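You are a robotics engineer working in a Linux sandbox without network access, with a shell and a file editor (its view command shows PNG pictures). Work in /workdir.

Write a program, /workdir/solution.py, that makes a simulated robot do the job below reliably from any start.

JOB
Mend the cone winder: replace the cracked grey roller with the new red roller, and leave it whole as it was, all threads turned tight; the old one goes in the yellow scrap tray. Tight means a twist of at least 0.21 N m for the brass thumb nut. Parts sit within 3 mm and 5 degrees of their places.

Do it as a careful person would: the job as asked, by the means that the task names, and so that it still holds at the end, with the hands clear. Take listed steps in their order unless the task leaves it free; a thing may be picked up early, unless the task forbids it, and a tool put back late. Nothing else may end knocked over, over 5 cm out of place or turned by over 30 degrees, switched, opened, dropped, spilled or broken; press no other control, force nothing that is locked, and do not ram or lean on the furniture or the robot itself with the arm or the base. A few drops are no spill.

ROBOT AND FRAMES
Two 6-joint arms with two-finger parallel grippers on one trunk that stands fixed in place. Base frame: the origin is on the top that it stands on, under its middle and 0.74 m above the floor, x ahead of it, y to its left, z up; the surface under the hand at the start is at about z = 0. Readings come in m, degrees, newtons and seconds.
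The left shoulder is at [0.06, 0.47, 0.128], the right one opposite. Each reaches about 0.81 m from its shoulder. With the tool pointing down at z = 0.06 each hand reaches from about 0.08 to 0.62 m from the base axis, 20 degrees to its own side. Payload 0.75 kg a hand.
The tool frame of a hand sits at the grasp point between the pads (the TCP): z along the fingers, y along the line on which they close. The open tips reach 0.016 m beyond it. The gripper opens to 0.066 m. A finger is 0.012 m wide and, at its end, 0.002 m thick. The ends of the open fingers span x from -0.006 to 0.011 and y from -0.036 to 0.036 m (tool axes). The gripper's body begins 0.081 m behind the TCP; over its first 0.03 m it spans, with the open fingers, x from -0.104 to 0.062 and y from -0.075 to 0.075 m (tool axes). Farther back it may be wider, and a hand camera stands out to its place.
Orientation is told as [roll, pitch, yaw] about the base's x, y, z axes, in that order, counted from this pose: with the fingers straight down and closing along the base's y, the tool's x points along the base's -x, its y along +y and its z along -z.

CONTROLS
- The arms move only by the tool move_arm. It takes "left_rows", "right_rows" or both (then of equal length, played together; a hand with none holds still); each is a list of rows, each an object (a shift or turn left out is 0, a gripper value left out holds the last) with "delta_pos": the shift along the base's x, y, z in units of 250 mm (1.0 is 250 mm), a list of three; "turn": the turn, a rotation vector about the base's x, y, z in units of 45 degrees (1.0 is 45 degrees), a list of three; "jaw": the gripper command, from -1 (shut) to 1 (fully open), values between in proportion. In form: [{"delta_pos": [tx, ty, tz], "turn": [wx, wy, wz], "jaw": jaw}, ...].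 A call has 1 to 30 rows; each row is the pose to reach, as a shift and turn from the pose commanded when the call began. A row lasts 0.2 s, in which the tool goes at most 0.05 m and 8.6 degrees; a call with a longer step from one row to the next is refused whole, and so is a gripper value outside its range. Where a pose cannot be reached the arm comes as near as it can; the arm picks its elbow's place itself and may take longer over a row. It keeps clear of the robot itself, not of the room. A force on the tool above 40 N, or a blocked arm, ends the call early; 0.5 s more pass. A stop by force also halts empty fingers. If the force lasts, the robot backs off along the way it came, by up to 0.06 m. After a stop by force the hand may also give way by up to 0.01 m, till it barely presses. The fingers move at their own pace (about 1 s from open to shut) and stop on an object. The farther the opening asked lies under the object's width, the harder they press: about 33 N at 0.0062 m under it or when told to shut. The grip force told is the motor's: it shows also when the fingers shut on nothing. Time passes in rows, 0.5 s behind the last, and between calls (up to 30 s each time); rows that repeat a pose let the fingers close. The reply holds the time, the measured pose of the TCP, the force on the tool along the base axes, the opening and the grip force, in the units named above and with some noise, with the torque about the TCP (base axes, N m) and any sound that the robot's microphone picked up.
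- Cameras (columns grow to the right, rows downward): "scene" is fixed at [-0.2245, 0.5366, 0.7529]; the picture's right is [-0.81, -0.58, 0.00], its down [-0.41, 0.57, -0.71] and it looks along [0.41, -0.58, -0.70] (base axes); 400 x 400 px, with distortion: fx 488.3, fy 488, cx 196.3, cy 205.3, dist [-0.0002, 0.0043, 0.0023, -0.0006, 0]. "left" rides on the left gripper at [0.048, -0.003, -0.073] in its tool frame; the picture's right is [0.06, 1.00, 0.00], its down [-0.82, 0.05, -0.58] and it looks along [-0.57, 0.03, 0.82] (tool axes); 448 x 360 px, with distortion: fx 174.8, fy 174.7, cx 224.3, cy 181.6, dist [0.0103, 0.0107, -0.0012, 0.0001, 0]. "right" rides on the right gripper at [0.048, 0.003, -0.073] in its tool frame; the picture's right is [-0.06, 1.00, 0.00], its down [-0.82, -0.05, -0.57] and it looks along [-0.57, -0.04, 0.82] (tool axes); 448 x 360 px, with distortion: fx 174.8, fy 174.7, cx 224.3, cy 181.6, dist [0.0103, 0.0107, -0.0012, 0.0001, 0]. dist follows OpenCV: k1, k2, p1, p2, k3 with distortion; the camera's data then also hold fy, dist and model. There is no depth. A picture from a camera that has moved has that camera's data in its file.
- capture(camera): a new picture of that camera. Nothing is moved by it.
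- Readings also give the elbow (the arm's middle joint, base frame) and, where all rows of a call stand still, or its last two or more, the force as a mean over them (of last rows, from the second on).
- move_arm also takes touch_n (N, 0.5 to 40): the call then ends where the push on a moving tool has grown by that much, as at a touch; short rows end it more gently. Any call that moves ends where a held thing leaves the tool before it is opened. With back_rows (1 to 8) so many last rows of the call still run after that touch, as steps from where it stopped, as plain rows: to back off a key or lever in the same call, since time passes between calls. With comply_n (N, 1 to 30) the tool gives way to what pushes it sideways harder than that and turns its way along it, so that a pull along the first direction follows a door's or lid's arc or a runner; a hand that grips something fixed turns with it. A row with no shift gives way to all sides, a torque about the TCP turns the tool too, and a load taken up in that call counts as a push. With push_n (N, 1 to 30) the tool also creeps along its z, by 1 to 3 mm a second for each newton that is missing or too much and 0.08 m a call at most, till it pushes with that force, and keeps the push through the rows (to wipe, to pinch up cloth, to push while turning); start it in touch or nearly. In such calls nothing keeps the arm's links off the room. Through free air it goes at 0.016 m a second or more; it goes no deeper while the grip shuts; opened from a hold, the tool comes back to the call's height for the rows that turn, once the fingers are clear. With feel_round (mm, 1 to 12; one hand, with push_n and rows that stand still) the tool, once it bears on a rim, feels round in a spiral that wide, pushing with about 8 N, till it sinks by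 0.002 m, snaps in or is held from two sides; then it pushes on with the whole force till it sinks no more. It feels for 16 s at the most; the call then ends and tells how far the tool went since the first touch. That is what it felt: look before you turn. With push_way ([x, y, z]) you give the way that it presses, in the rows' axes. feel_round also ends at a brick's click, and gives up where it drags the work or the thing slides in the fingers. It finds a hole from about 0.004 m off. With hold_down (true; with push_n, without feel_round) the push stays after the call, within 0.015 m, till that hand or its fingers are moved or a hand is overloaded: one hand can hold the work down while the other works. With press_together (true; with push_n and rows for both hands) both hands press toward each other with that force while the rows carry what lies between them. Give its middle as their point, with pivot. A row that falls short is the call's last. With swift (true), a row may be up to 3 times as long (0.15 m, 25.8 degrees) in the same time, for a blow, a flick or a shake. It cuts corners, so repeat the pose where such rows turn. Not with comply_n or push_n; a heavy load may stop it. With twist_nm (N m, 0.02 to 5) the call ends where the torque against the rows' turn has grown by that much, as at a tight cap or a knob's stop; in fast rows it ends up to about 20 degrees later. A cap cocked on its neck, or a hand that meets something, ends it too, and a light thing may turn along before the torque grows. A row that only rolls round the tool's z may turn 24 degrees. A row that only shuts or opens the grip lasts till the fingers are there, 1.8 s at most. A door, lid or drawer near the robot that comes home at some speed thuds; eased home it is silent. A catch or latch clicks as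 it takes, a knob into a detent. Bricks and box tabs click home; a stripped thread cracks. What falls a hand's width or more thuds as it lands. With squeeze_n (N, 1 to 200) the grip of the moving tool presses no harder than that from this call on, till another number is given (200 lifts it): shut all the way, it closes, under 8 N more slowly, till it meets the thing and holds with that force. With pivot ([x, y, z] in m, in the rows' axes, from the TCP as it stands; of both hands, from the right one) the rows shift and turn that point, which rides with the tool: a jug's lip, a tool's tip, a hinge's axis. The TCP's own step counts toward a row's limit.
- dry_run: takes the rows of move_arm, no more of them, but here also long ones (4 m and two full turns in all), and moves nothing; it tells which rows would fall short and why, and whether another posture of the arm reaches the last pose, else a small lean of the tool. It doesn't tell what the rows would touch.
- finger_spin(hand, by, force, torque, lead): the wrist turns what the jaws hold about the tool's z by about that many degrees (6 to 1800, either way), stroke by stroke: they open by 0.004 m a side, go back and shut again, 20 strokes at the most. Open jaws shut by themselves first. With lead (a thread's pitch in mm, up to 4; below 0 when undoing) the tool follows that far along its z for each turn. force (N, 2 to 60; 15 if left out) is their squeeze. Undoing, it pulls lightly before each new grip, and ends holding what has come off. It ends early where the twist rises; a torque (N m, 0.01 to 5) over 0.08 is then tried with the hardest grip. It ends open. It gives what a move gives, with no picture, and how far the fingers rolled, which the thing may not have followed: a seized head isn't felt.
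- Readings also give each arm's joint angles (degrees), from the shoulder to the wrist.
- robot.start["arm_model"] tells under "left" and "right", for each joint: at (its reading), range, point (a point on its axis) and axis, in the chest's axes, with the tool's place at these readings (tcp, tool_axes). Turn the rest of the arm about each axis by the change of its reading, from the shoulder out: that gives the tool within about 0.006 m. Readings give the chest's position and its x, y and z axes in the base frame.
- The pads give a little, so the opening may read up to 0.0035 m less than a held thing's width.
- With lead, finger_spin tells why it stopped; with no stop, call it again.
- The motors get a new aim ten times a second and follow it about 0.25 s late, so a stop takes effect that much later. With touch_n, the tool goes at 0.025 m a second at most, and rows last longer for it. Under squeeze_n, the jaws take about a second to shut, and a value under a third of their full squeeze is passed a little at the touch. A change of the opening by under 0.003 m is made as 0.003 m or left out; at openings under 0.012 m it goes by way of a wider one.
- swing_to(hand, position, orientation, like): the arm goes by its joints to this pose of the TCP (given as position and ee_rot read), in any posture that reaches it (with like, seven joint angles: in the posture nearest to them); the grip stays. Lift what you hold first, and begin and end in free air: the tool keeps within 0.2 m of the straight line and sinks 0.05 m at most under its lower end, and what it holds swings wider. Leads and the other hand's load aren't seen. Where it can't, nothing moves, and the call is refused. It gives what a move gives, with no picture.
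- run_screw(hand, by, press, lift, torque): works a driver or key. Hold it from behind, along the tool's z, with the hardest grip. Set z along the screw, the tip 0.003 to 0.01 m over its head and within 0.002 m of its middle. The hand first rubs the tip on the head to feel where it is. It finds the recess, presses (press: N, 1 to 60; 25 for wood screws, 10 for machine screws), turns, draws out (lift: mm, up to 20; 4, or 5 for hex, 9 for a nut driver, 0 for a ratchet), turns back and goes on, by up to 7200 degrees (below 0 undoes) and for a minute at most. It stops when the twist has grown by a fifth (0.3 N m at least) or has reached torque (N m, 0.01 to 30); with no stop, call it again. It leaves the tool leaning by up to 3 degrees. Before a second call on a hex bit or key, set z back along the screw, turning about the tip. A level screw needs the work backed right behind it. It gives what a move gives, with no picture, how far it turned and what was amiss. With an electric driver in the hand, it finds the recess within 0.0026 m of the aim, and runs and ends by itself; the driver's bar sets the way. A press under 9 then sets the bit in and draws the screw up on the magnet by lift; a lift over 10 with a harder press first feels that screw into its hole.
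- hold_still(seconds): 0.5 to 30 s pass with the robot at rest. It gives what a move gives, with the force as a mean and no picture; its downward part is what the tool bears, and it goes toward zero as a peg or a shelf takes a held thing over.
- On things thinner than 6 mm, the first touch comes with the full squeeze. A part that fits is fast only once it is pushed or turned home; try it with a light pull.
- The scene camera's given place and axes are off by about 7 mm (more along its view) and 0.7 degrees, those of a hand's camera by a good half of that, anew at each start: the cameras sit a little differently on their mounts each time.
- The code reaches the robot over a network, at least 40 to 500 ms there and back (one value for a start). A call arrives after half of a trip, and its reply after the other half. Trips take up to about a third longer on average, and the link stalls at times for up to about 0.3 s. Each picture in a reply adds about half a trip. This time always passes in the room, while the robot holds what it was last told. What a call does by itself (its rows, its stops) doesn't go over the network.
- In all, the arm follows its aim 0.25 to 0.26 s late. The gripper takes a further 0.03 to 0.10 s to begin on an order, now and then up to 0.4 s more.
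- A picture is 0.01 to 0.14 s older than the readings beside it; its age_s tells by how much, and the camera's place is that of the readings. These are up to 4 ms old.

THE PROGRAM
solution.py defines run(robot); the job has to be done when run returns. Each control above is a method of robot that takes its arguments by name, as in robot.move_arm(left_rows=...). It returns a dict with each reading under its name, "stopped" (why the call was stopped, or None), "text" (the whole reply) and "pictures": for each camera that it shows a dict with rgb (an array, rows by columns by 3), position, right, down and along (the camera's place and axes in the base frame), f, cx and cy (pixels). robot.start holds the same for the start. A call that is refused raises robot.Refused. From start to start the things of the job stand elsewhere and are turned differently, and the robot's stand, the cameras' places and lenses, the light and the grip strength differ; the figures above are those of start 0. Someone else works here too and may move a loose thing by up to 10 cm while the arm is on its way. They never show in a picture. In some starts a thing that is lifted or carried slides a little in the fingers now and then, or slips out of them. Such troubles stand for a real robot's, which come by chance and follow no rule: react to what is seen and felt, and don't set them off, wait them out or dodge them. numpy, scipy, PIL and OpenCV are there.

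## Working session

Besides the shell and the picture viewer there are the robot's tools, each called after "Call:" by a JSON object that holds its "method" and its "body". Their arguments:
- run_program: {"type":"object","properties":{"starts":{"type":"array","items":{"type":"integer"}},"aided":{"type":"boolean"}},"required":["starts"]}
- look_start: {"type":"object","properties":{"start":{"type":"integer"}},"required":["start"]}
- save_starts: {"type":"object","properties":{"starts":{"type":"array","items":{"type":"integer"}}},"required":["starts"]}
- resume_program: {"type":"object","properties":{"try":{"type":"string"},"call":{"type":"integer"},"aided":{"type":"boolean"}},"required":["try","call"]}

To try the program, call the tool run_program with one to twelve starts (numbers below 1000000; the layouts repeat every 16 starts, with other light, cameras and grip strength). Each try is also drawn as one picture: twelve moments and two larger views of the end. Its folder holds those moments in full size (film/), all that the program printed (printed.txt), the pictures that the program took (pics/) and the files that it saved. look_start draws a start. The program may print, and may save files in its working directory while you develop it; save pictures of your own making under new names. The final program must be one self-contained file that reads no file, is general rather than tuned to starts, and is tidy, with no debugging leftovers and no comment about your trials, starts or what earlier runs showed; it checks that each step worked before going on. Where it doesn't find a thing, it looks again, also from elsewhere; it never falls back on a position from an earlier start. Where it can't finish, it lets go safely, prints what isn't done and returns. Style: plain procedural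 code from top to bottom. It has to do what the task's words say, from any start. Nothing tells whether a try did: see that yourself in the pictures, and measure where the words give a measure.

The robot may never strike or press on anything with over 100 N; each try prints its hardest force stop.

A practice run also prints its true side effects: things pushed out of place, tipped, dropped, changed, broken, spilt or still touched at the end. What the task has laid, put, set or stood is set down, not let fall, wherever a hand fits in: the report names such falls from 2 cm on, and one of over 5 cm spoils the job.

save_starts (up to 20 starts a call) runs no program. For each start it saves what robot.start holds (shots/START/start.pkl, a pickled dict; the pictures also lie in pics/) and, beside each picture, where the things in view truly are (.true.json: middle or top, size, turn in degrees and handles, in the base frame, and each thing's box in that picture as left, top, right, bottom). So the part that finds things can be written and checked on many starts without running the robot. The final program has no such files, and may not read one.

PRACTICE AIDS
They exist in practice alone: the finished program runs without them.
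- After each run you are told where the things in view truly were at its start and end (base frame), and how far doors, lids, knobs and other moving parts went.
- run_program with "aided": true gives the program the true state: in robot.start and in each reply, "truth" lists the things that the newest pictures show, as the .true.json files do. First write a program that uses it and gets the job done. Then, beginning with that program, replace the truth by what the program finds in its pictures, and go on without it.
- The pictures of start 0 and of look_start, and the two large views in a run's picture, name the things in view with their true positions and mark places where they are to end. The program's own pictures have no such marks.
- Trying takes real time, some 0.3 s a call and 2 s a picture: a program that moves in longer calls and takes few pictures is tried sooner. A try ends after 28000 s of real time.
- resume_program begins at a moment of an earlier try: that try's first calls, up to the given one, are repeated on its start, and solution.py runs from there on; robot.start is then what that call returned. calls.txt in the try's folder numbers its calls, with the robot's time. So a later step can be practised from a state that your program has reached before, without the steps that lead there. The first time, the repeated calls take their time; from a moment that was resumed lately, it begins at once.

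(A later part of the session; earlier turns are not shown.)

Call:
{"method": "run_program", "body": {"starts": [0,13,6]}}

```text
start 0: the program ran to its end; ended at 799 s after 377 calls; force stops 0; side effects: none; picture: runs/014_start0/film.png
truly, at the start (base frame, m): blue winder base middle [0.163, 0.037, 0.052], turned -79.0 degrees; crank wheel middle [0.155, 0.082, 0.043], turned -79.0 degrees; new red roller middle [0.213, -0.262, 0.03], turned -116.0 degrees; bridge bar middle [0.169, 0.01, 0.044], turned -79.0 degrees; cream winding core middle [0.169, 0.01, 0.099], turned -79.0 degrees; brass thumb nut middle [0.122, 0.002, 0.055], turned -79.0 degrees; brass thumb nut middle [0.215, 0.019, 0.055], turned -79.0 degrees; cracked grey roller middle [0.169, 0.01, 0.042], turned -79.0 degrees; scrap top [0.16, 0.291, 0.004], turned -92.0 degrees; cone winder leaflet middle [0.43, -0.08, 0.133], turned -85.0 degrees; spares board middle [0.213, -0.262, 0.003], turned -116.0 degrees; yellow scrap tray middle [0.16, 0.291, 0.013], turned -92.0 degrees
truly, at the end (base frame, m): blue winder base middle [0.164, 0.038, 0.052], turned -79.0 degrees; crank wheel middle [0.155, 0.082, 0.043], turned -79.0 degrees; new red roller middle [0.213, -0.262, 0.03], turned -116.0 degrees; bridge bar middle [0.169, 0.011, 0.044], turned -79.0 degrees; cream winding core middle [0.438, -0.466, 0.043], turned -89.0 degrees; brass thumb nut middle [0.123, 0.002, 0.059], turned 166.0 degrees; brass thumb nut middle [0.273, -0.463, 0.008], turned -111.0 degrees; cracked grey roller middle [0.169, 0.011, 0.042], turned -79.0 degrees; scrap top [0.16, 0.291, 0.004], turned -92.0 degrees; yellow scrap tray middle [0.16, 0.291, 0.013], turned -92.0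 degrees; spares board middle [0.213, -0.262, 0.003], turned -116.0 degrees; cone winder leaflet middle [0.43, -0.08, 0.133], turned -85.0 degrees; blue towel middle [0.29, 0.566, 0.026], its own corners [[0.234, 0.48, 0.009], [0.267, 0.535, 0.001], [0.325, 0.65, 0.001], [0.23, 0.53, 0.014]], 16% lying open
0.1 | -0.3 -0.4 0.3] w 26.9 F [1 6 1] Tz -0.11
 285  look f37 0.84/328 W [172.7 6.3 0.7 | 0.1 -0.2 -79.9]
 290  roll True lift 0.2 [-0.2 -0.3 1.7 | -0.1 -0.0 0.1] w 26.9 F [ -2 -10   0] Tz -0.02
 296  roll True lift 0.5 [0.0 0.0 0.2 | 0.0 0.2 0.4] w 27.3 F [-1 -7 -6] Tz -0.06
 301  roll True lift 0.8 [0.0 0.1 -1.5 | -0.5 0.3 0.6] w 27.3 F [ 1  8 -2] Tz -0.12
 307  roll True lift 1.0 [0.1 -0.1 1.1 | -1.0 -0.1 0.2] w 27.3 F [-2 -8  0] Tz -0.05
 313  roll True lift 1.2 [0.5 0.5 0.8 | -0.6 0.1 -0.1] w 27.3 F [-2 -6  0] Tz -0.02
 315  look f38 0.81/310 W [172.4 6.5 1.3 | -0.3 -0.2 -80.0]
 320  roll True lift 1.5 [1.5 2.5 1.1 | -0.1 -0.7 0.3] w 25.5 F [ -5 -24   0] Tz -0.04
 325  roll True lift 1.8 [0.7 0.9 -0.4 | 0.0 -0.1 0.5] w 25.5 F [ -1 -10   5] Tz -0.13
 331  roll True lift 2.0 [0.5 0.7 0.0 | 0.2 -0.1 0.1] w 25.5 F [ -3 -16   1] Tz -0.14
 339  roll True lift 2.3 [0.8 1.2 1.5 | 0.6 -0.1 0.1] w 25.2 F [0 0 5] Tz -0.05
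 345  roll True lift 2.5 [0.7 0.7 1.6 | 0.7 -0.2 0.3] w 25.5 F [ -3 -12   1] Tz -0.13
 347  look f39 0.77/293 W [172.5 6.7 1.3 | -0.5 -0.3 -80.1]
 354  roll True lift 2.8 [0.3 0.5 -1.7 | 0.5 0.7 0.2] w 25.5 F [ 1 12  6] Tz -0.02
 362  roll True lift 3.0 [1.8 2.4 -0.3 | 0.4 -0.6 0.4] w 25.5 F [-2 -8  0] Tz -0.12
 368  roll True lift 3.3 [0.5 0.8 -2.0 | -0.1 -0.0 0.3] w 25.5 F [ 2 15  9] Tz -0.02
 374  roll True lift 3.5 [0.9 1.1 -0.9 | 0.2 -0.5 0.4] w 25.5 F [ -5 -24   0] Tz -0.09
 377  settle False [-0.3 0.1 6.1 | 1.0 0.1 0.2]
 377  XX unscrew: the hand is held up at the near nut
Traceback (most recent call last):
  File "solution.py", line 1255, in run
    try: _run(_Proxy(robot))
         ~~~~^^^^^^^^^^^^^^^
  File "solution.py", line 1173, in run
    (unscrew if "nut" in name else take_off)(job, right, name)
    ~~~~~~~~~~~~~~~~~~~~~~~~~~~~~~~~~~~~~~~~^^^^^^^^^^^^^^^^^^
  File "solution.py", line 1225, in g
    try: r=f(*a,**k)
           ~^^^^^^^^
  File "solution.py", line 1119, in unscrew
    grip_nut(arm, name, lift, -SWING, 200 if stroke < 2 else 15)
    ~~~~~~~~^^^^^^^^^^^^^^^^^^^^^^^^^^^^^^^^^^^^^^^^^^^^^^^^^^^^
  File "solution.py", line 1107, in grip_nut
    must(nudge(arm, goal, PAD) and settle(arm, goal, PAD, 0.8 * MM, 2 * MM, 4), "the hand is held up at the %s" % name)
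    ~~~~^^^^^^^^^^^^^^^^^^^^^^^^^^^^^^^^^^^^^^^^^^^^^^^^^^^^^^^^^^^^^^^^^^^^^^^^^^^^^^^^^^^^^^^^^^^^^^^^^^^^^^^^^^^^^^^
  File "solution.py", line 722, in must
    raise Trouble(why)
<run_path>.Trouble: the hand is held up at the near nut
cpu 7.2 calls 377 pics 34

start 13: the program ran to its end; ended at 94 s after 49 calls; force stops 0; side effects: cw cone is still touched; picture: runs/014_start13/film.png
truly, at the start (base frame, m): blue winder base middle [0.184, -0.122, 0.052], turned -89.0 degrees; crank wheel middle [0.183, -0.077, 0.043], turned -89.0 degrees; new red roller middle [0.161, -0.335, 0.03], turned -55.0 degrees; bridge bar middle [0.184, -0.149, 0.044], turned -89.0 degrees; cream winding core middle [0.184, -0.149, 0.099], turned -89.0 degrees; brass thumb nut middle [0.137, -0.15, 0.055], turned -89.0 degrees; brass thumb nut middle [0.231, -0.148, 0.055], turned -89.0 degrees; cracked grey roller middle [0.184, -0.149, 0.042], turned -89.0 degrees; scrap top [0.104, 0.218, 0.004], turned -130.0 degrees; blue towel middle [0.29, 0.466, 0.026], its own corners [[0.234, 0.38, 0.009], [0.267, 0.435, 0.001], [0.325, 0.55, 0.001], [0.23, 0.43, 0.014]], 16% lying open; spares board middle [0.161, -0.335, 0.003], turned -55.0 degrees; cone winder leaflet middle [0.417, -0.056, 0.133], turned -94.0 degrees
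truly, at the end (base frame, m): blue winder base middle [0.184, -0.122, 0.052], turned -89.0 degrees; crank wheel middle [0.183, -0.077, 0.043], turned -89.0 degrees; new red roller middle [0.161, -0.335, 0.03], turned -55.0 degrees; bridge bar middle [0.184, -0.149, 0.044], turned -89.0 degrees; cream winding core middle [0.184, -0.149, 0.151], turned -89.0 degrees; brass thumb nut middle [0.137, -0.15, 0.055], turned -89.0 degrees; brass thumb nut middle [0.231, -0.148, 0.055], turned -89.0 degrees; cracked grey roller middle [0.184, -0.149, 0.042], turned -89.0 degrees; scrap top [0.104, 0.218, 0.004], turned -130.0 degrees; blue towel middle [0.29, 0.466, 0.026], its own corners [[0.234, 0.38, 0.009], [0.267, 0.435, 0.001], [0.325, 0.55, 0.001], [0.23, 0.43, 0.014]], 16% lying open; spares board middle [0.161, -0.335, 0.003], turned -55.0 degrees; cone winder leaflet middle [0.417, -0.056, 0.133], turned -94.0 degrees; yellow scrap tray middle [0.104, 0.218, 0.013], turned -130.0 degrees
   0 retire 
   2 get_bearings 
  22  survey True right mount [0.0 1.8 -2.3 | -0.1 0.4 0.0] zeros [-0.   -0.52  0.33 -3.03  0.59  0.71] shares [0.86, 0.88, 0.93, 0.9, 0.91, 0.93, 0.88, 0.86]
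  22 choose_places 
  27 spots {'far nut': array([ 0.27, -0.46]), 'near nut': array([ 0.34, -0.46]), 'bar': array([ 0.26, -0.56]), 'core': array([ 0.44, -0.46])}
  27 take_off ['core']
  30  look f13 0.84/438 W [185.3 -155.5 0.2 | -0.0 -0.2 -90.0]
  32  look f14 0.84/435 W [185.1 -155.3 0.3 | 0.0 -0.2 -90.0]
  36  slide True [0.5 1.4 3.2 | 0.7 -0.5 -0.1] w 55.1 F [1 2 6] Tz 0.00
  39  settle True [-0.1 0.1 1.2 | 0.5 -0.1 0.2]
  41  look f16 0.88/284 W [185.5 -155.3 0.6 | 0.1 -0.4 -90.0] held 0.74/84 grip [0.2 -0.7 -0.2 | -0.5 -0.3 0.2] seat [-0.0 -1.1 -0.5 | -0.3 -0.1 0.3]
  41  draw_off 
  48   slide True [-0.9 -0.0 -1.6 | -0.4 0.4 0.2] w 34.0 F [ 1  2 -9] Tz 0.00
  49   XX look: the core is not to be seen in the hand
  49   XX draw_off: the core is not to be seen in the hand
  49  XX take_off: the core is not to be seen in the hand
Traceback (most recent call last):
  File "solution.py", line 1255, in run
    try: _run(_Proxy(robot))
         ~~~~^^^^^^^^^^^^^^^
  File "solution.py", line 1173, in run
    (unscrew if "nut" in name else take_off)(job, right, name)
    ~~~~~~~~~~~~~~~~~~~~~~~~~~~~~~~~~~~~~~~~^^^^^^^^^^^^^^^^^^
  File "solution.py", line 1225, in g
    try: r=f(*a,**k)
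           ~^^^^^^^^
  File "solution.py", line 1047, in take_off
    draw_off(job, arm)
    ~~~~~~~~^^^^^^^^^^
  File "solution.py", line 1225, in g
    try: r=f(*a,**k)
           ~^^^^^^^^
  File "solution.py", line 1032, in draw_off
    look(job, arm)
    ~~~~^^^^^^^^^^
  File "solution.py", line 1225, in g
    try: r=f(*a,**k)
           ~^^^^^^^^
  File "solution.py", line 824, in look
    see_grip(arm, view)
    ~~~~~~~~^^^^^^^^^^^
  File "solution.py", line 841, in see_grip
    must(is_good(found, 35), "the %s is not to be seen in the hand" % arm.held)
    ~~~~^^^^^^^^^^^^^^^^^^^^^^^^^^^^^^^^^^^^^^^^^^^^^^^^^^^^^^^^^^^^^^^^^^^^^^^
  File "solution.py", line 722, in must
    raise Trouble(why)
<run_path>.Trouble: the core is not to be seen in the hand
cpu 3.7 calls 49 pics 15

start 6: the program ran to its end; ended at 936 s after 461 calls; force stops 0; side effects: none; picture: runs/014_start6/film.png
truly, at the start (base frame, m): blue winder base middle [0.145, -0.085, 0.052], turned -82.0 degrees; crank wheel middle [0.139, -0.04, 0.043], turned -82.0 degrees; new red roller middle [0.038, -0.288, 0.03], turned -92.0 degrees; bridge bar middle [0.149, -0.112, 0.044], turned -82.0 degrees; cream winding core middle [0.149, -0.112, 0.099], turned -82.0 degrees; brass thumb nut middle [0.102, -0.118, 0.055], turned -82.0 degrees; brass thumb nut middle [0.195, -0.106, 0.055], turned -82.0 degrees; cracked grey roller middle [0.149, -0.112, 0.042], turned -82.0 degrees; scrap top [0.039, 0.25, 0.004], turned -85.0 degrees; blue towel middle [0.24, 0.516, 0.026], its own corners [[0.184, 0.43, 0.009], [0.217, 0.485, 0.001], [0.275, 0.6, 0.001], [0.18, 0.48, 0.014]], 16% lying open; cone winder leaflet middle [0.373, -0.115, 0.133], turned -87.0 degrees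; spares board middle [0.038, -0.288, 0.003], turned -92.0 degrees
truly, at the end (base frame, m): blue winder base middle [0.145, -0.084, 0.052], turned -82.0 degrees; crank wheel middle [0.139, -0.04, 0.043], turned -82.0 degrees; new red roller middle [0.038, -0.288, 0.03], turned -92.0 degrees; bridge bar middle [0.149, -0.112, 0.044], turned -82.0 degrees; cream winding core middle [0.441, -0.477, 0.043], turned -91.0 degrees; brass thumb nut middle [0.276, -0.468, 0.008], turned -114.0 degrees; cracked grey roller middle [0.149, -0.112, 0.042], turned -82.0 degrees; scrap top [0.039, 0.25, 0.004], turned -85.0 degrees; cone winder leaflet middle [0.373, -0.115, 0.133], turned -87.0 degrees; spares board middle [0.038, -0.288, 0.003], turned -92.0 degrees; blue towel middle [0.24, 0.516, 0.026], its own corners [[0.184, 0.43, 0.009], [0.217, 0.485, 0.001], [0.275, 0.6, 0.001], [0.18, 0.48, 0.014]], 16% lying open; yellow scrap tray middle [0.039, 0.25, 0.013], turned -85.0 degrees
25.5 F [2 5 0] Tz -0.10
 381  roll True lift 4.5 [0.9 1.1 -1.1 | -0.5 -0.4 0.4] w 25.5 F [-2  4  2] Tz -0.08
 387  roll True lift 4.8 [0.8 1.1 0.0 | -0.1 -0.0 0.5] w 25.5 F [-2 -6  5] Tz -0.11
 391  roll True lift 5.0 [0.2 0.2 1.4 | -0.2 -0.2 0.3] w 25.5 F [ 0 -1  6] Tz -0.11
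 393  look f41 0.68/251 W [137.4 -107.7 1.3 | -0.4 -0.0 -80.9]
 400  roll True lift 5.2 [0.3 0.4 -1.6 | 0.7 -0.1 0.3] w 25.5 F [-1  0  0] Tz -0.03
 406  roll True lift 5.5 [0.1 -0.1 -0.3 | 0.9 -0.0 0.5] w 25.5 F [-1  1 13] Tz -0.15
 413  roll True lift 5.8 [0.2 0.3 0.8 | 0.6 0.1 0.5] w 25.5 F [1 7 0] Tz -0.16
 417  roll True lift 6.0 [-0.4 -0.2 0.0 | 0.1 -0.3 0.5] w 25.5 F [0 5 1] Tz -0.12
 421  roll True lift 6.0 [0.8 0.8 -0.3 | 0.1 -0.1 -0.0] w 25.3 F [-2  2  2] Tz -0.03
 423  look f42 0.71/258 W [137.6 -107.5 1.0 | -0.0 0.1 -80.8]
 430  roll True lift 6.0 [0.0 -0.6 -2.7 | 0.0 0.1 0.0] w 25.5 F [0 5 0] Tz -0.05
 436  look f44 0.75/180 W [138.0 -107.3 2.5 | 0.0 0.2 -80.7] held 0.89/62 grip [-0.2 0.3 -0.2 | 0.4 -0.6 0.3] seat [-0.4 0.4 4.0 | 0.1 -0.4 -0.1]
 436  draw_off 
 438   slide True [-0.8 1.2 0.7 | 0.3 -0.5 -0.1] w 25.2 F [ -1   0 -12] Tz 0.03
 439   look f46 0.88/203 W [137.8 -107.6 1.5 | -0.2 0.3 -80.9] held 0.79/55 grip [-0.4 0.3 -0.0 | 0.4 -0.4 0.3] seat [0.4 -1.2 18.2 | -0.3 0.5 0.3]
 439 set_down 
 447  slide True [-0.4 0.0 0.0 | 0.1 0.1 -0.1] w 25.2 F [-6  0  8] Tz -0.04
 450 stands f48 0.81/65 [0.3 0.1 -0.7 | 0.1 -0.1 1.5]
 450 take_off ['bar']
 454  look f49 0.98/475 W [137.4 -108.2 0.7 | -0.2 0.2 -80.7]
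 456  look f50 0.97/505 W [137.0 -107.9 1.2 | -0.4 0.1 -80.6]
 460  slide True [0.4 0.2 2.8 | 1.8 -0.6 0.1] w 40.9 F [ 0  7 -2] Tz -0.04
 461  settle False [-0.6 -0.1 6.4 | 0.8 -0.1 0.1]
 461  XX take_off: the hand did not get round the bar
Traceback (most recent call last):
  File "solution.py", line 1255, in run
    try: _run(_Proxy(robot))
         ~~~~^^^^^^^^^^^^^^^
  File "solution.py", line 1173, in run
    (unscrew if "nut" in name else take_off)(job, right, name)
    ~~~~~~~~~~~~~~~~~~~~~~~~~~~~~~~~~~~~~~~~^^^^^^^^^^^^^^^^^^
  File "solution.py", line 1225, in g
    try: r=f(*a,**k)
           ~^^^^^^^^
  File "solution.py", line 1044, in take_off
    must(settle(arm, goal, PAD, 0.5 * MM), "the hand did not get round the %s" % name)
    ~~~~^^^^^^^^^^^^^^^^^^^^^^^^^^^^^^^^^^^^^^^^^^^^^^^^^^^^^^^^^^^^^^^^^^^^^^^^^^^^^^
  File "solution.py", line 722, in must
    raise Trouble(why)
<run_path>.Trouble: the hand did not get round the bar
cpu 8.6 calls 461 pics 43
```

```bash
cd /workdir && ls && wc -l src/*.py dev/*.py && cat mk.sh
```

```text
__pycache__
dev
mk.sh
mont.py
pics
runs
shots
solution.py
src
start0
    95 src/a_geom.py
   229 src/b_arm.py
   204 src/c_see.py
   124 src/d_model.py
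    61 src/e_cal.py
   467 src/f_job.py
    23 dev/an1.py
    23 dev/an2.py
    17 dev/an3.py
    73 dev/ba.py
    34 dev/ba2.py
    64 dev/ba3.py
    14 dev/calls.py
    17 dev/clr.py
   100 dev/common.py
    51 dev/eng.py
    73 dev/fing.py
    32 dev/fing2.py
    78 dev/hooks.py
    27 dev/kfit.py
    34 dev/kin.py
    14 dev/lead.py
    37 dev/lib.py
     7 dev/off1.py
    19 dev/plot.py
    17 dev/pnp.py
    18 dev/reach.py
    20 dev/se1.py
    32 dev/sh1.py
    44 dev/sh2.py
    26 dev/t1.py
    37 dev/t2.py
    36 dev/t3.py
    13 dev/top.py
     4 dev/v1.py
     9 dev/v2.py
    15 dev/v3.py
     7 dev/v4.py
    29 dev/vis.py
    64 dev/x1.py
    29 dev/x2.py
    33 dev/x3.py
    26 dev/x4.py
    21 dev/x5.py
    43 dev/x6.py
    18 dev/zoom.py
  2458 total
#!/bin/bash
cat src/[a-z]_*.py "$@" dev/hooks.py > solution.py && python3 -m py_compile solution.py
```

```bash
cd /workdir && cat src/a_geom.py src/b_arm.py
```

```text
"""Mend the cone winder: swap the cracked grey roller for the new red one."""
from types import SimpleNamespace

import cv2
import numpy as np
from scipy.ndimage import gaussian_filter1d
from scipy.spatial.transform import Rotation

MM = 1e-3
DEG = np.pi / 180


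# ---------------------------------------------------------------- poses

def frame(rot=None, pos=(0, 0, 0)):
    pose = np.eye(4)
    if rot is not None:
        pose[:3, :3] = rot
    pose[:3, 3] = pos
    return pose


def turn(vector):
    return cv2.Rodrigues(np.array(vector, float))[0]


def shift(x, y, z):
    return frame(pos=(x, y, z))


def twist(six):
    return frame(turn(six[3:]), six[:3])


def flat(x, y, yaw=0.0, z=0.0):
    """The pose of a thing that stands upright."""
    return frame(turn([0, 0, yaw]), (x, y, z))


def down(yaw, lean=0.0):
    """The pose of a tool that points down, its tips leaning away from its camera."""
    return frame(turn([0, 0, yaw]) @ turn([0, -lean, 0]) @ np.diag([-1.0, 1.0, -1.0]))


def inverse(pose):
    return frame(pose[:3, :3].T, -pose[:3, :3].T @ pose[:3, 3])


def apply(pose, points):
    return np.asarray(points) @ pose[:3, :3].T + pose[:3, 3]


def gap(a, b):
    """The shift and the turn from pose a to pose b, in their common axes."""
    return np.r_[b[:3, 3] - a[:3, 3], Rotation.from_matrix(b[:3, :3] @ a[:3, :3].T).as_rotvec()]


def moved(pose, six):
    return frame(turn(six[3:]) @ pose[:3, :3], pose[:3, 3] + six[:3])


def raised(pose, height):
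    return shift(0, 0, height) @ pose


def yaw_of(pose):
    return np.arctan2(-pose[0, 1], pose[1, 1])


def wrap(angle, period=2 * np.pi):
    return (angle + period / 2) % period - period / 2


def squared_up(axes):
    u, _, vt = np.linalg.svd(np.array(axes, float).T)
    return u @ vt


def solve(residuals, start, sigma, mean=None, soft=None, rounds=4):
    """Robust Gauss-Newton with a Gaussian prior; gives the values and their information matrix."""
    x = np.array(start, float)
    sigma = np.asarray(sigma, float)
    mean = np.zeros(len(x)) if mean is None else mean
    for _ in range(rounds):
        r = residuals(x)
        jac = np.array([(residuals(x + 1e-6 * e) - r) / 1e-6 for e in np.eye(len(x))]).T
        step = np.zeros(len(x))
        for _ in range(3):
            weight = np.ones(len(r)) if soft is None else 1 / (1 + ((r + jac @ step) / soft) ** 2)
            info = jac.T @ (jac * weight[:, None])
            step = -np.linalg.solve(info + np.diag(sigma ** -2), jac.T @ (weight * r) + (x - mean) / sigma ** 2)
        x += step
    return x, info


# ---------------------------------------------------------------- arms

JOINTS = [0, 1, 3, 4, 5, 6]                                    # the third reading is no joint
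FRICTION = np.array([0.08, 0.4, 0.33, 0.04, 0.11, 0.1]) * DEG  # how far a joint trails its command
LOAD_FRICTION = np.array([0, 0.075, 0, 0, 0, 0]) * DEG         # and how much more per N m of weight
SAG = np.array([0, 0.16, 0.11, 0, 0, 0]) * DEG                 # per N m of weight, seen by the motors
LIGHT = [0, 3, 4, 5]                                           # the joints with little friction
OPEN = 0.066

# An arm's calibration: camera mount (6), joint zeros (6), unread flex per N m (6).
CAL_MEAN = np.r_[np.zeros(12), np.array([0, 0.05, 0.05, 0.3, 0.3, 0]) * DEG]
CAL_SIGMA = np.r_[[4 * MM] * 3, [0.4 * DEG] * 3, [2.5 * DEG] * 6,
                  np.array([0.001, 0.04, 0.04, 0.4, 0.4, 0.001]) * DEG]


def read_pose(reply, name):
    rot = Rotation.from_euler("xyz", reply[name + "_ee_rot"], degrees=True).as_matrix()
    return frame(rot, reply[name + "_position"]) @ down(0)


def camera_pose(picture):
    return frame(squared_up([picture["right"], picture["down"], picture["along"]]), picture["position"])


def make_arm(robot, name):
    start = robot.start
    model = start["arm_model"][name]
    chest = frame(squared_up(start["chest axes"]), start["chest position"])
    axes = np.array(model["axis"])[JOINTS] @ chest[:3, :3].T
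    arm = SimpleNamespace(
        robot=robot, name=name, zero=np.array(model["at"])[JOINTS] * DEG,
        axes=axes / np.linalg.norm(axes, axis=1)[:, None], points=apply(chest, np.array(model["point"])[JOINTS]),
        home=chest @ frame(squared_up(model["tool_axes"]), model["tcp"]),
        mount=inverse(read_pose(start, name)) @ camera_pose(start["pictures"][name]),
        cal=CAL_MEAN.copy(), play=np.zeros(6), jaw=1.0, held=None, grip=None, winder=None)
    take_reply(arm, start)
    return arm


def forward(arm, q):
    """The tool's pose, the Jacobian and the joints' places at these joint angles."""
    pose, axes, points = np.eye(4), [], []
    for axis, point, angle in zip(arm.axes, arm.points, q - arm.zero):
        axes.append(pose[:3, :3] @ axis)
        points.append(apply(pose, point))
        rot = turn(axis * angle)
        pose = pose @ frame(rot, point - rot @ point)
    pose = pose @ arm.home
    axes, points = np.array(axes), np.array(points)
    return pose, np.vstack([np.cross(axes, pose[:3, 3] - points).T, axes.T]), points


def backward(arm, pose, q):
    """Joint angles near q that reach the pose, or come as near as they can."""
    for _ in range(25):
        now, jac, _ = forward(arm, q)
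        miss = gap(now, pose)
        if np.abs(miss).max() < 2e-5:
            break
        step = np.linalg.solve(jac.T @ jac + 1e-6 * np.eye(6), jac.T @ miss)
        q = q + step * min(1, 0.3 / np.abs(step).max())
    return q


def weight_torque(arm, q):
    pose, jac, points = forward(arm, q)
    masses = [(2, 0.8, (points[1] + points[2]) / 2), (4, 0.9, (points[2] + points[4]) / 2),
              (6, 0.9, apply(pose, [0, 0, -0.12]))]
    torque = np.zeros(6)
    for count, mass, centre in masses:
        lever = np.cross(centre - points[:count], [0, 0, -9.81 * mass])
        torque[:count] += (jac[3:, :count].T * lever).sum(1)
    return torque


def bend(cal, torque):
    """How far the true joint angles lie from the motors' readings."""
    return cal[6:12] + cal[12:18] * torque


def true_pose(arm, q):
    return forward(arm, q + bend(arm.cal, weight_torque(arm, q)))[0]


def true_mount(arm, cal):
    return moved(arm.mount, cal[:6])


def take_reply(arm, reply):
    name = arm.name
    arm.reply = reply
    arm.q = backward(arm, read_pose(reply, name), np.array(reply[name + "_joint angles"])[JOINTS] * DEG)
    arm.pose = true_pose(arm, arm.q)
    arm.width = reply[name + "_gripper_width"]
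    arm.force = np.array(reply[name + "_contact_force"])


def command_pose(arm, q, play):
    return forward(arm, q + play - SAG * weight_torque(arm, q))[0]


def dead_band(arm, q):
    return FRICTION + LOAD_FRICTION * np.abs(weight_torque(arm, q))


def joints_for(arm, pose, q):
    """The readings near q at which the tool truly has this pose."""
    offset = bend(arm.cal, weight_torque(arm, q))
    return backward(arm, pose, q + offset) - offset


def send(arm, path, plays, pressing=False, **options):
    """Runs a path of joint angles, each commanded that far ahead of its joint as plays tell."""
    origin = command_pose(arm, arm.q, arm.play)
    rows = []
    for q, play in zip(path, plays):
        step = gap(origin, command_pose(arm, q, play))
        rows.append({"delta_pos": list(step[:3] / 0.25), "turn": list(step[3:] / (45 * DEG)), "jaw": arm.jaw})
    take_reply(arm, arm.robot.move_arm(**{arm.name + "_rows": rows}, **options))
    arm.play = path[-1] + plays[-1] - arm.q
    if arm.reply["stopped"]:
        arm.play = SAG * weight_torque(arm, arm.q)
    elif not pressing:
        band = dead_band(arm, arm.q)
        arm.play = np.clip(arm.play, -band, band)
    return not arm.reply["stopped"]


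def follow(arm, poses, **options):
    """Runs through these true poses, leading each joint by its friction."""
    path, plays = [], []
    q, play = arm.q, arm.play
    for pose in poses:
        ahead = joints_for(arm, pose, q)
        band = dead_band(arm, ahead)
        play = np.clip(play + 12 * (ahead - q), -band, band)
        q = ahead
        path.append(q)
        plays.append(play)
    return send(arm, path, plays, **options)


def travel(arm, goal, pace=0.03, **options):
    """A straight move that starts and ends gently; pace is its longest row."""
    way = gap(arm.pose, goal)
    length = max(np.linalg.norm(way[:3]) / pace, np.linalg.norm(way[3:]) / (6 * DEG))
    count = int(np.ceil(1.5 * length)) + 3
    if count > 30:
        return travel(arm, moved(arm.pose, way / 2), pace, **options) and travel(arm, goal, pace, **options)
    t = np.arange(1, count + 1) / count
    return follow(arm, [moved(arm.pose, way * u) for u in t * t * (3 - 2 * t)], **options)


def miss_at(pose, goal, point):
    """The shift and turn left from pose to goal, at a point that rides with the tool."""
    return gap(pose @ shift(*point), goal @ shift(*point))


def nudge(arm, goal, point=(0, 0, 0), rise=0.0, pace=1.5 * MM, **options):
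    """Rises by so much and brings the point over its goal with the light joints alone, rolling as far as it takes."""
    q = joints_for(arm, raised(arm.pose, rise), arm.q) if rise else arm.q.copy()
    q[5] += gap(arm.pose, goal)[3:] @ forward(arm, q)[1][3:, 5]
    weight = 1 / np.array([0.1 * MM, 0.1 * MM, 1.0, 0.4 * DEG, 0.4 * DEG, 0.1 * DEG])
    for _ in range(2):
        pose, jac = true_pose(arm, q), forward(arm, q)[1]
        jac[:3] += np.cross(jac[3:].T, pose[:3, :3] @ point).T
        q[LIGHT] += np.linalg.lstsq(jac[:, LIGHT] * weight[:, None], miss_at(pose, goal, point) * weight, rcond=None)[0]
    step, band = q - arm.q, dead_band(arm, q)
    play = np.clip(arm.play + 10 * step, -band, band)
    way = gap(command_pose(arm, arm.q, arm.play), command_pose(arm, q, play))
    count = int(np.clip(max(np.linalg.norm(way[:3]) / pace, np.linalg.norm(way[3:]) / (7.5 * DEG)) + 1, 2, 29))
    parts = np.r_[1:count + 1, count] / count
    return send(arm, [arm.q + step * u for u in parts],
                [arm.play + (play - arm.play) * min(1, 3 * u) for u in parts], **options)


def settle(arm, goal, point=(0, 0, 0), within=0.3 * MM, height=1.5 * MM, tries=7):
    """Brings the point that rides with the tool onto its place at a nearby goal; False if something is in the way."""
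    for left in range(tries, 0, -1):
        miss = miss_at(arm.pose, goal, point)
        if (np.hypot(*miss[3:5]) > 1.2 * DEG or np.hypot(*miss[:2]) > 5 * MM) and left > 3:
            travel(arm, goal, 2 * MM)
        elif abs(miss[2]) > height and left > 2:
            nudge(arm, goal, point, miss[2] - np.sign(miss[2]) * height / 3)
        elif np.hypot(*miss[:2]) > within or abs(miss[5]) > 0.5 * DEG:
            nudge(arm, goal, point)
        else:
            break
        if arm.reply["stopped"] or np.linalg.norm(miss_at(arm.pose, goal, point)[:3]) > 6 * MM:
            return False
    return True


def slide(arm, goal, point=(0, 0, 0), stride=8 * MM, lag=4 * MM):
    """Goes straight up or down to the goal, keeping the point on its upright line; False if it is held back."""
    rise = miss_at(arm.pose, goal, point)[2]
    count = int(np.ceil(abs(rise) / stride))
    behind = 0.0
    for left in range(count, 0, -1):
        before = miss_at(arm.pose, goal, point)[2]
        if not nudge(arm, goal, point, before / left):
            return False
        went = before - miss_at(arm.pose, goal, point)[2]
        behind = max(0.0, behind + np.sign(rise) * (before / left - went) - 0.1 * stride)
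        if behind > lag:
            return False
    return True


def set_jaw(arm, width, **options):
    arm.jaw = float(np.clip(2 * width / OPEN - 1, -1, 1))
    take_reply(arm, arm.robot.move_arm(**{arm.name + "_rows": [{"jaw": arm.jaw}]}, **options))


def capture(arm):
    """A picture from the hand's camera, with the arm's state at that moment."""
    picture = arm.robot.capture(camera=arm.name)["pictures"][arm.name]
    q = backward(arm, camera_pose(picture) @ inverse(arm.mount), arm.q)
    view = SimpleNamespace(picture=picture, image=picture["rgb"].astype(np.float32), q=q,
                           torque=weight_torque(arm, q), width=arm.width)
    aim_view(arm, view)
    return view


def aim_view(arm, view):
    view.tool = forward(arm, view.q + bend(arm.cal, view.torque))[0]
    view.camera = view.tool @ true_mount(arm, arm.cal)
```

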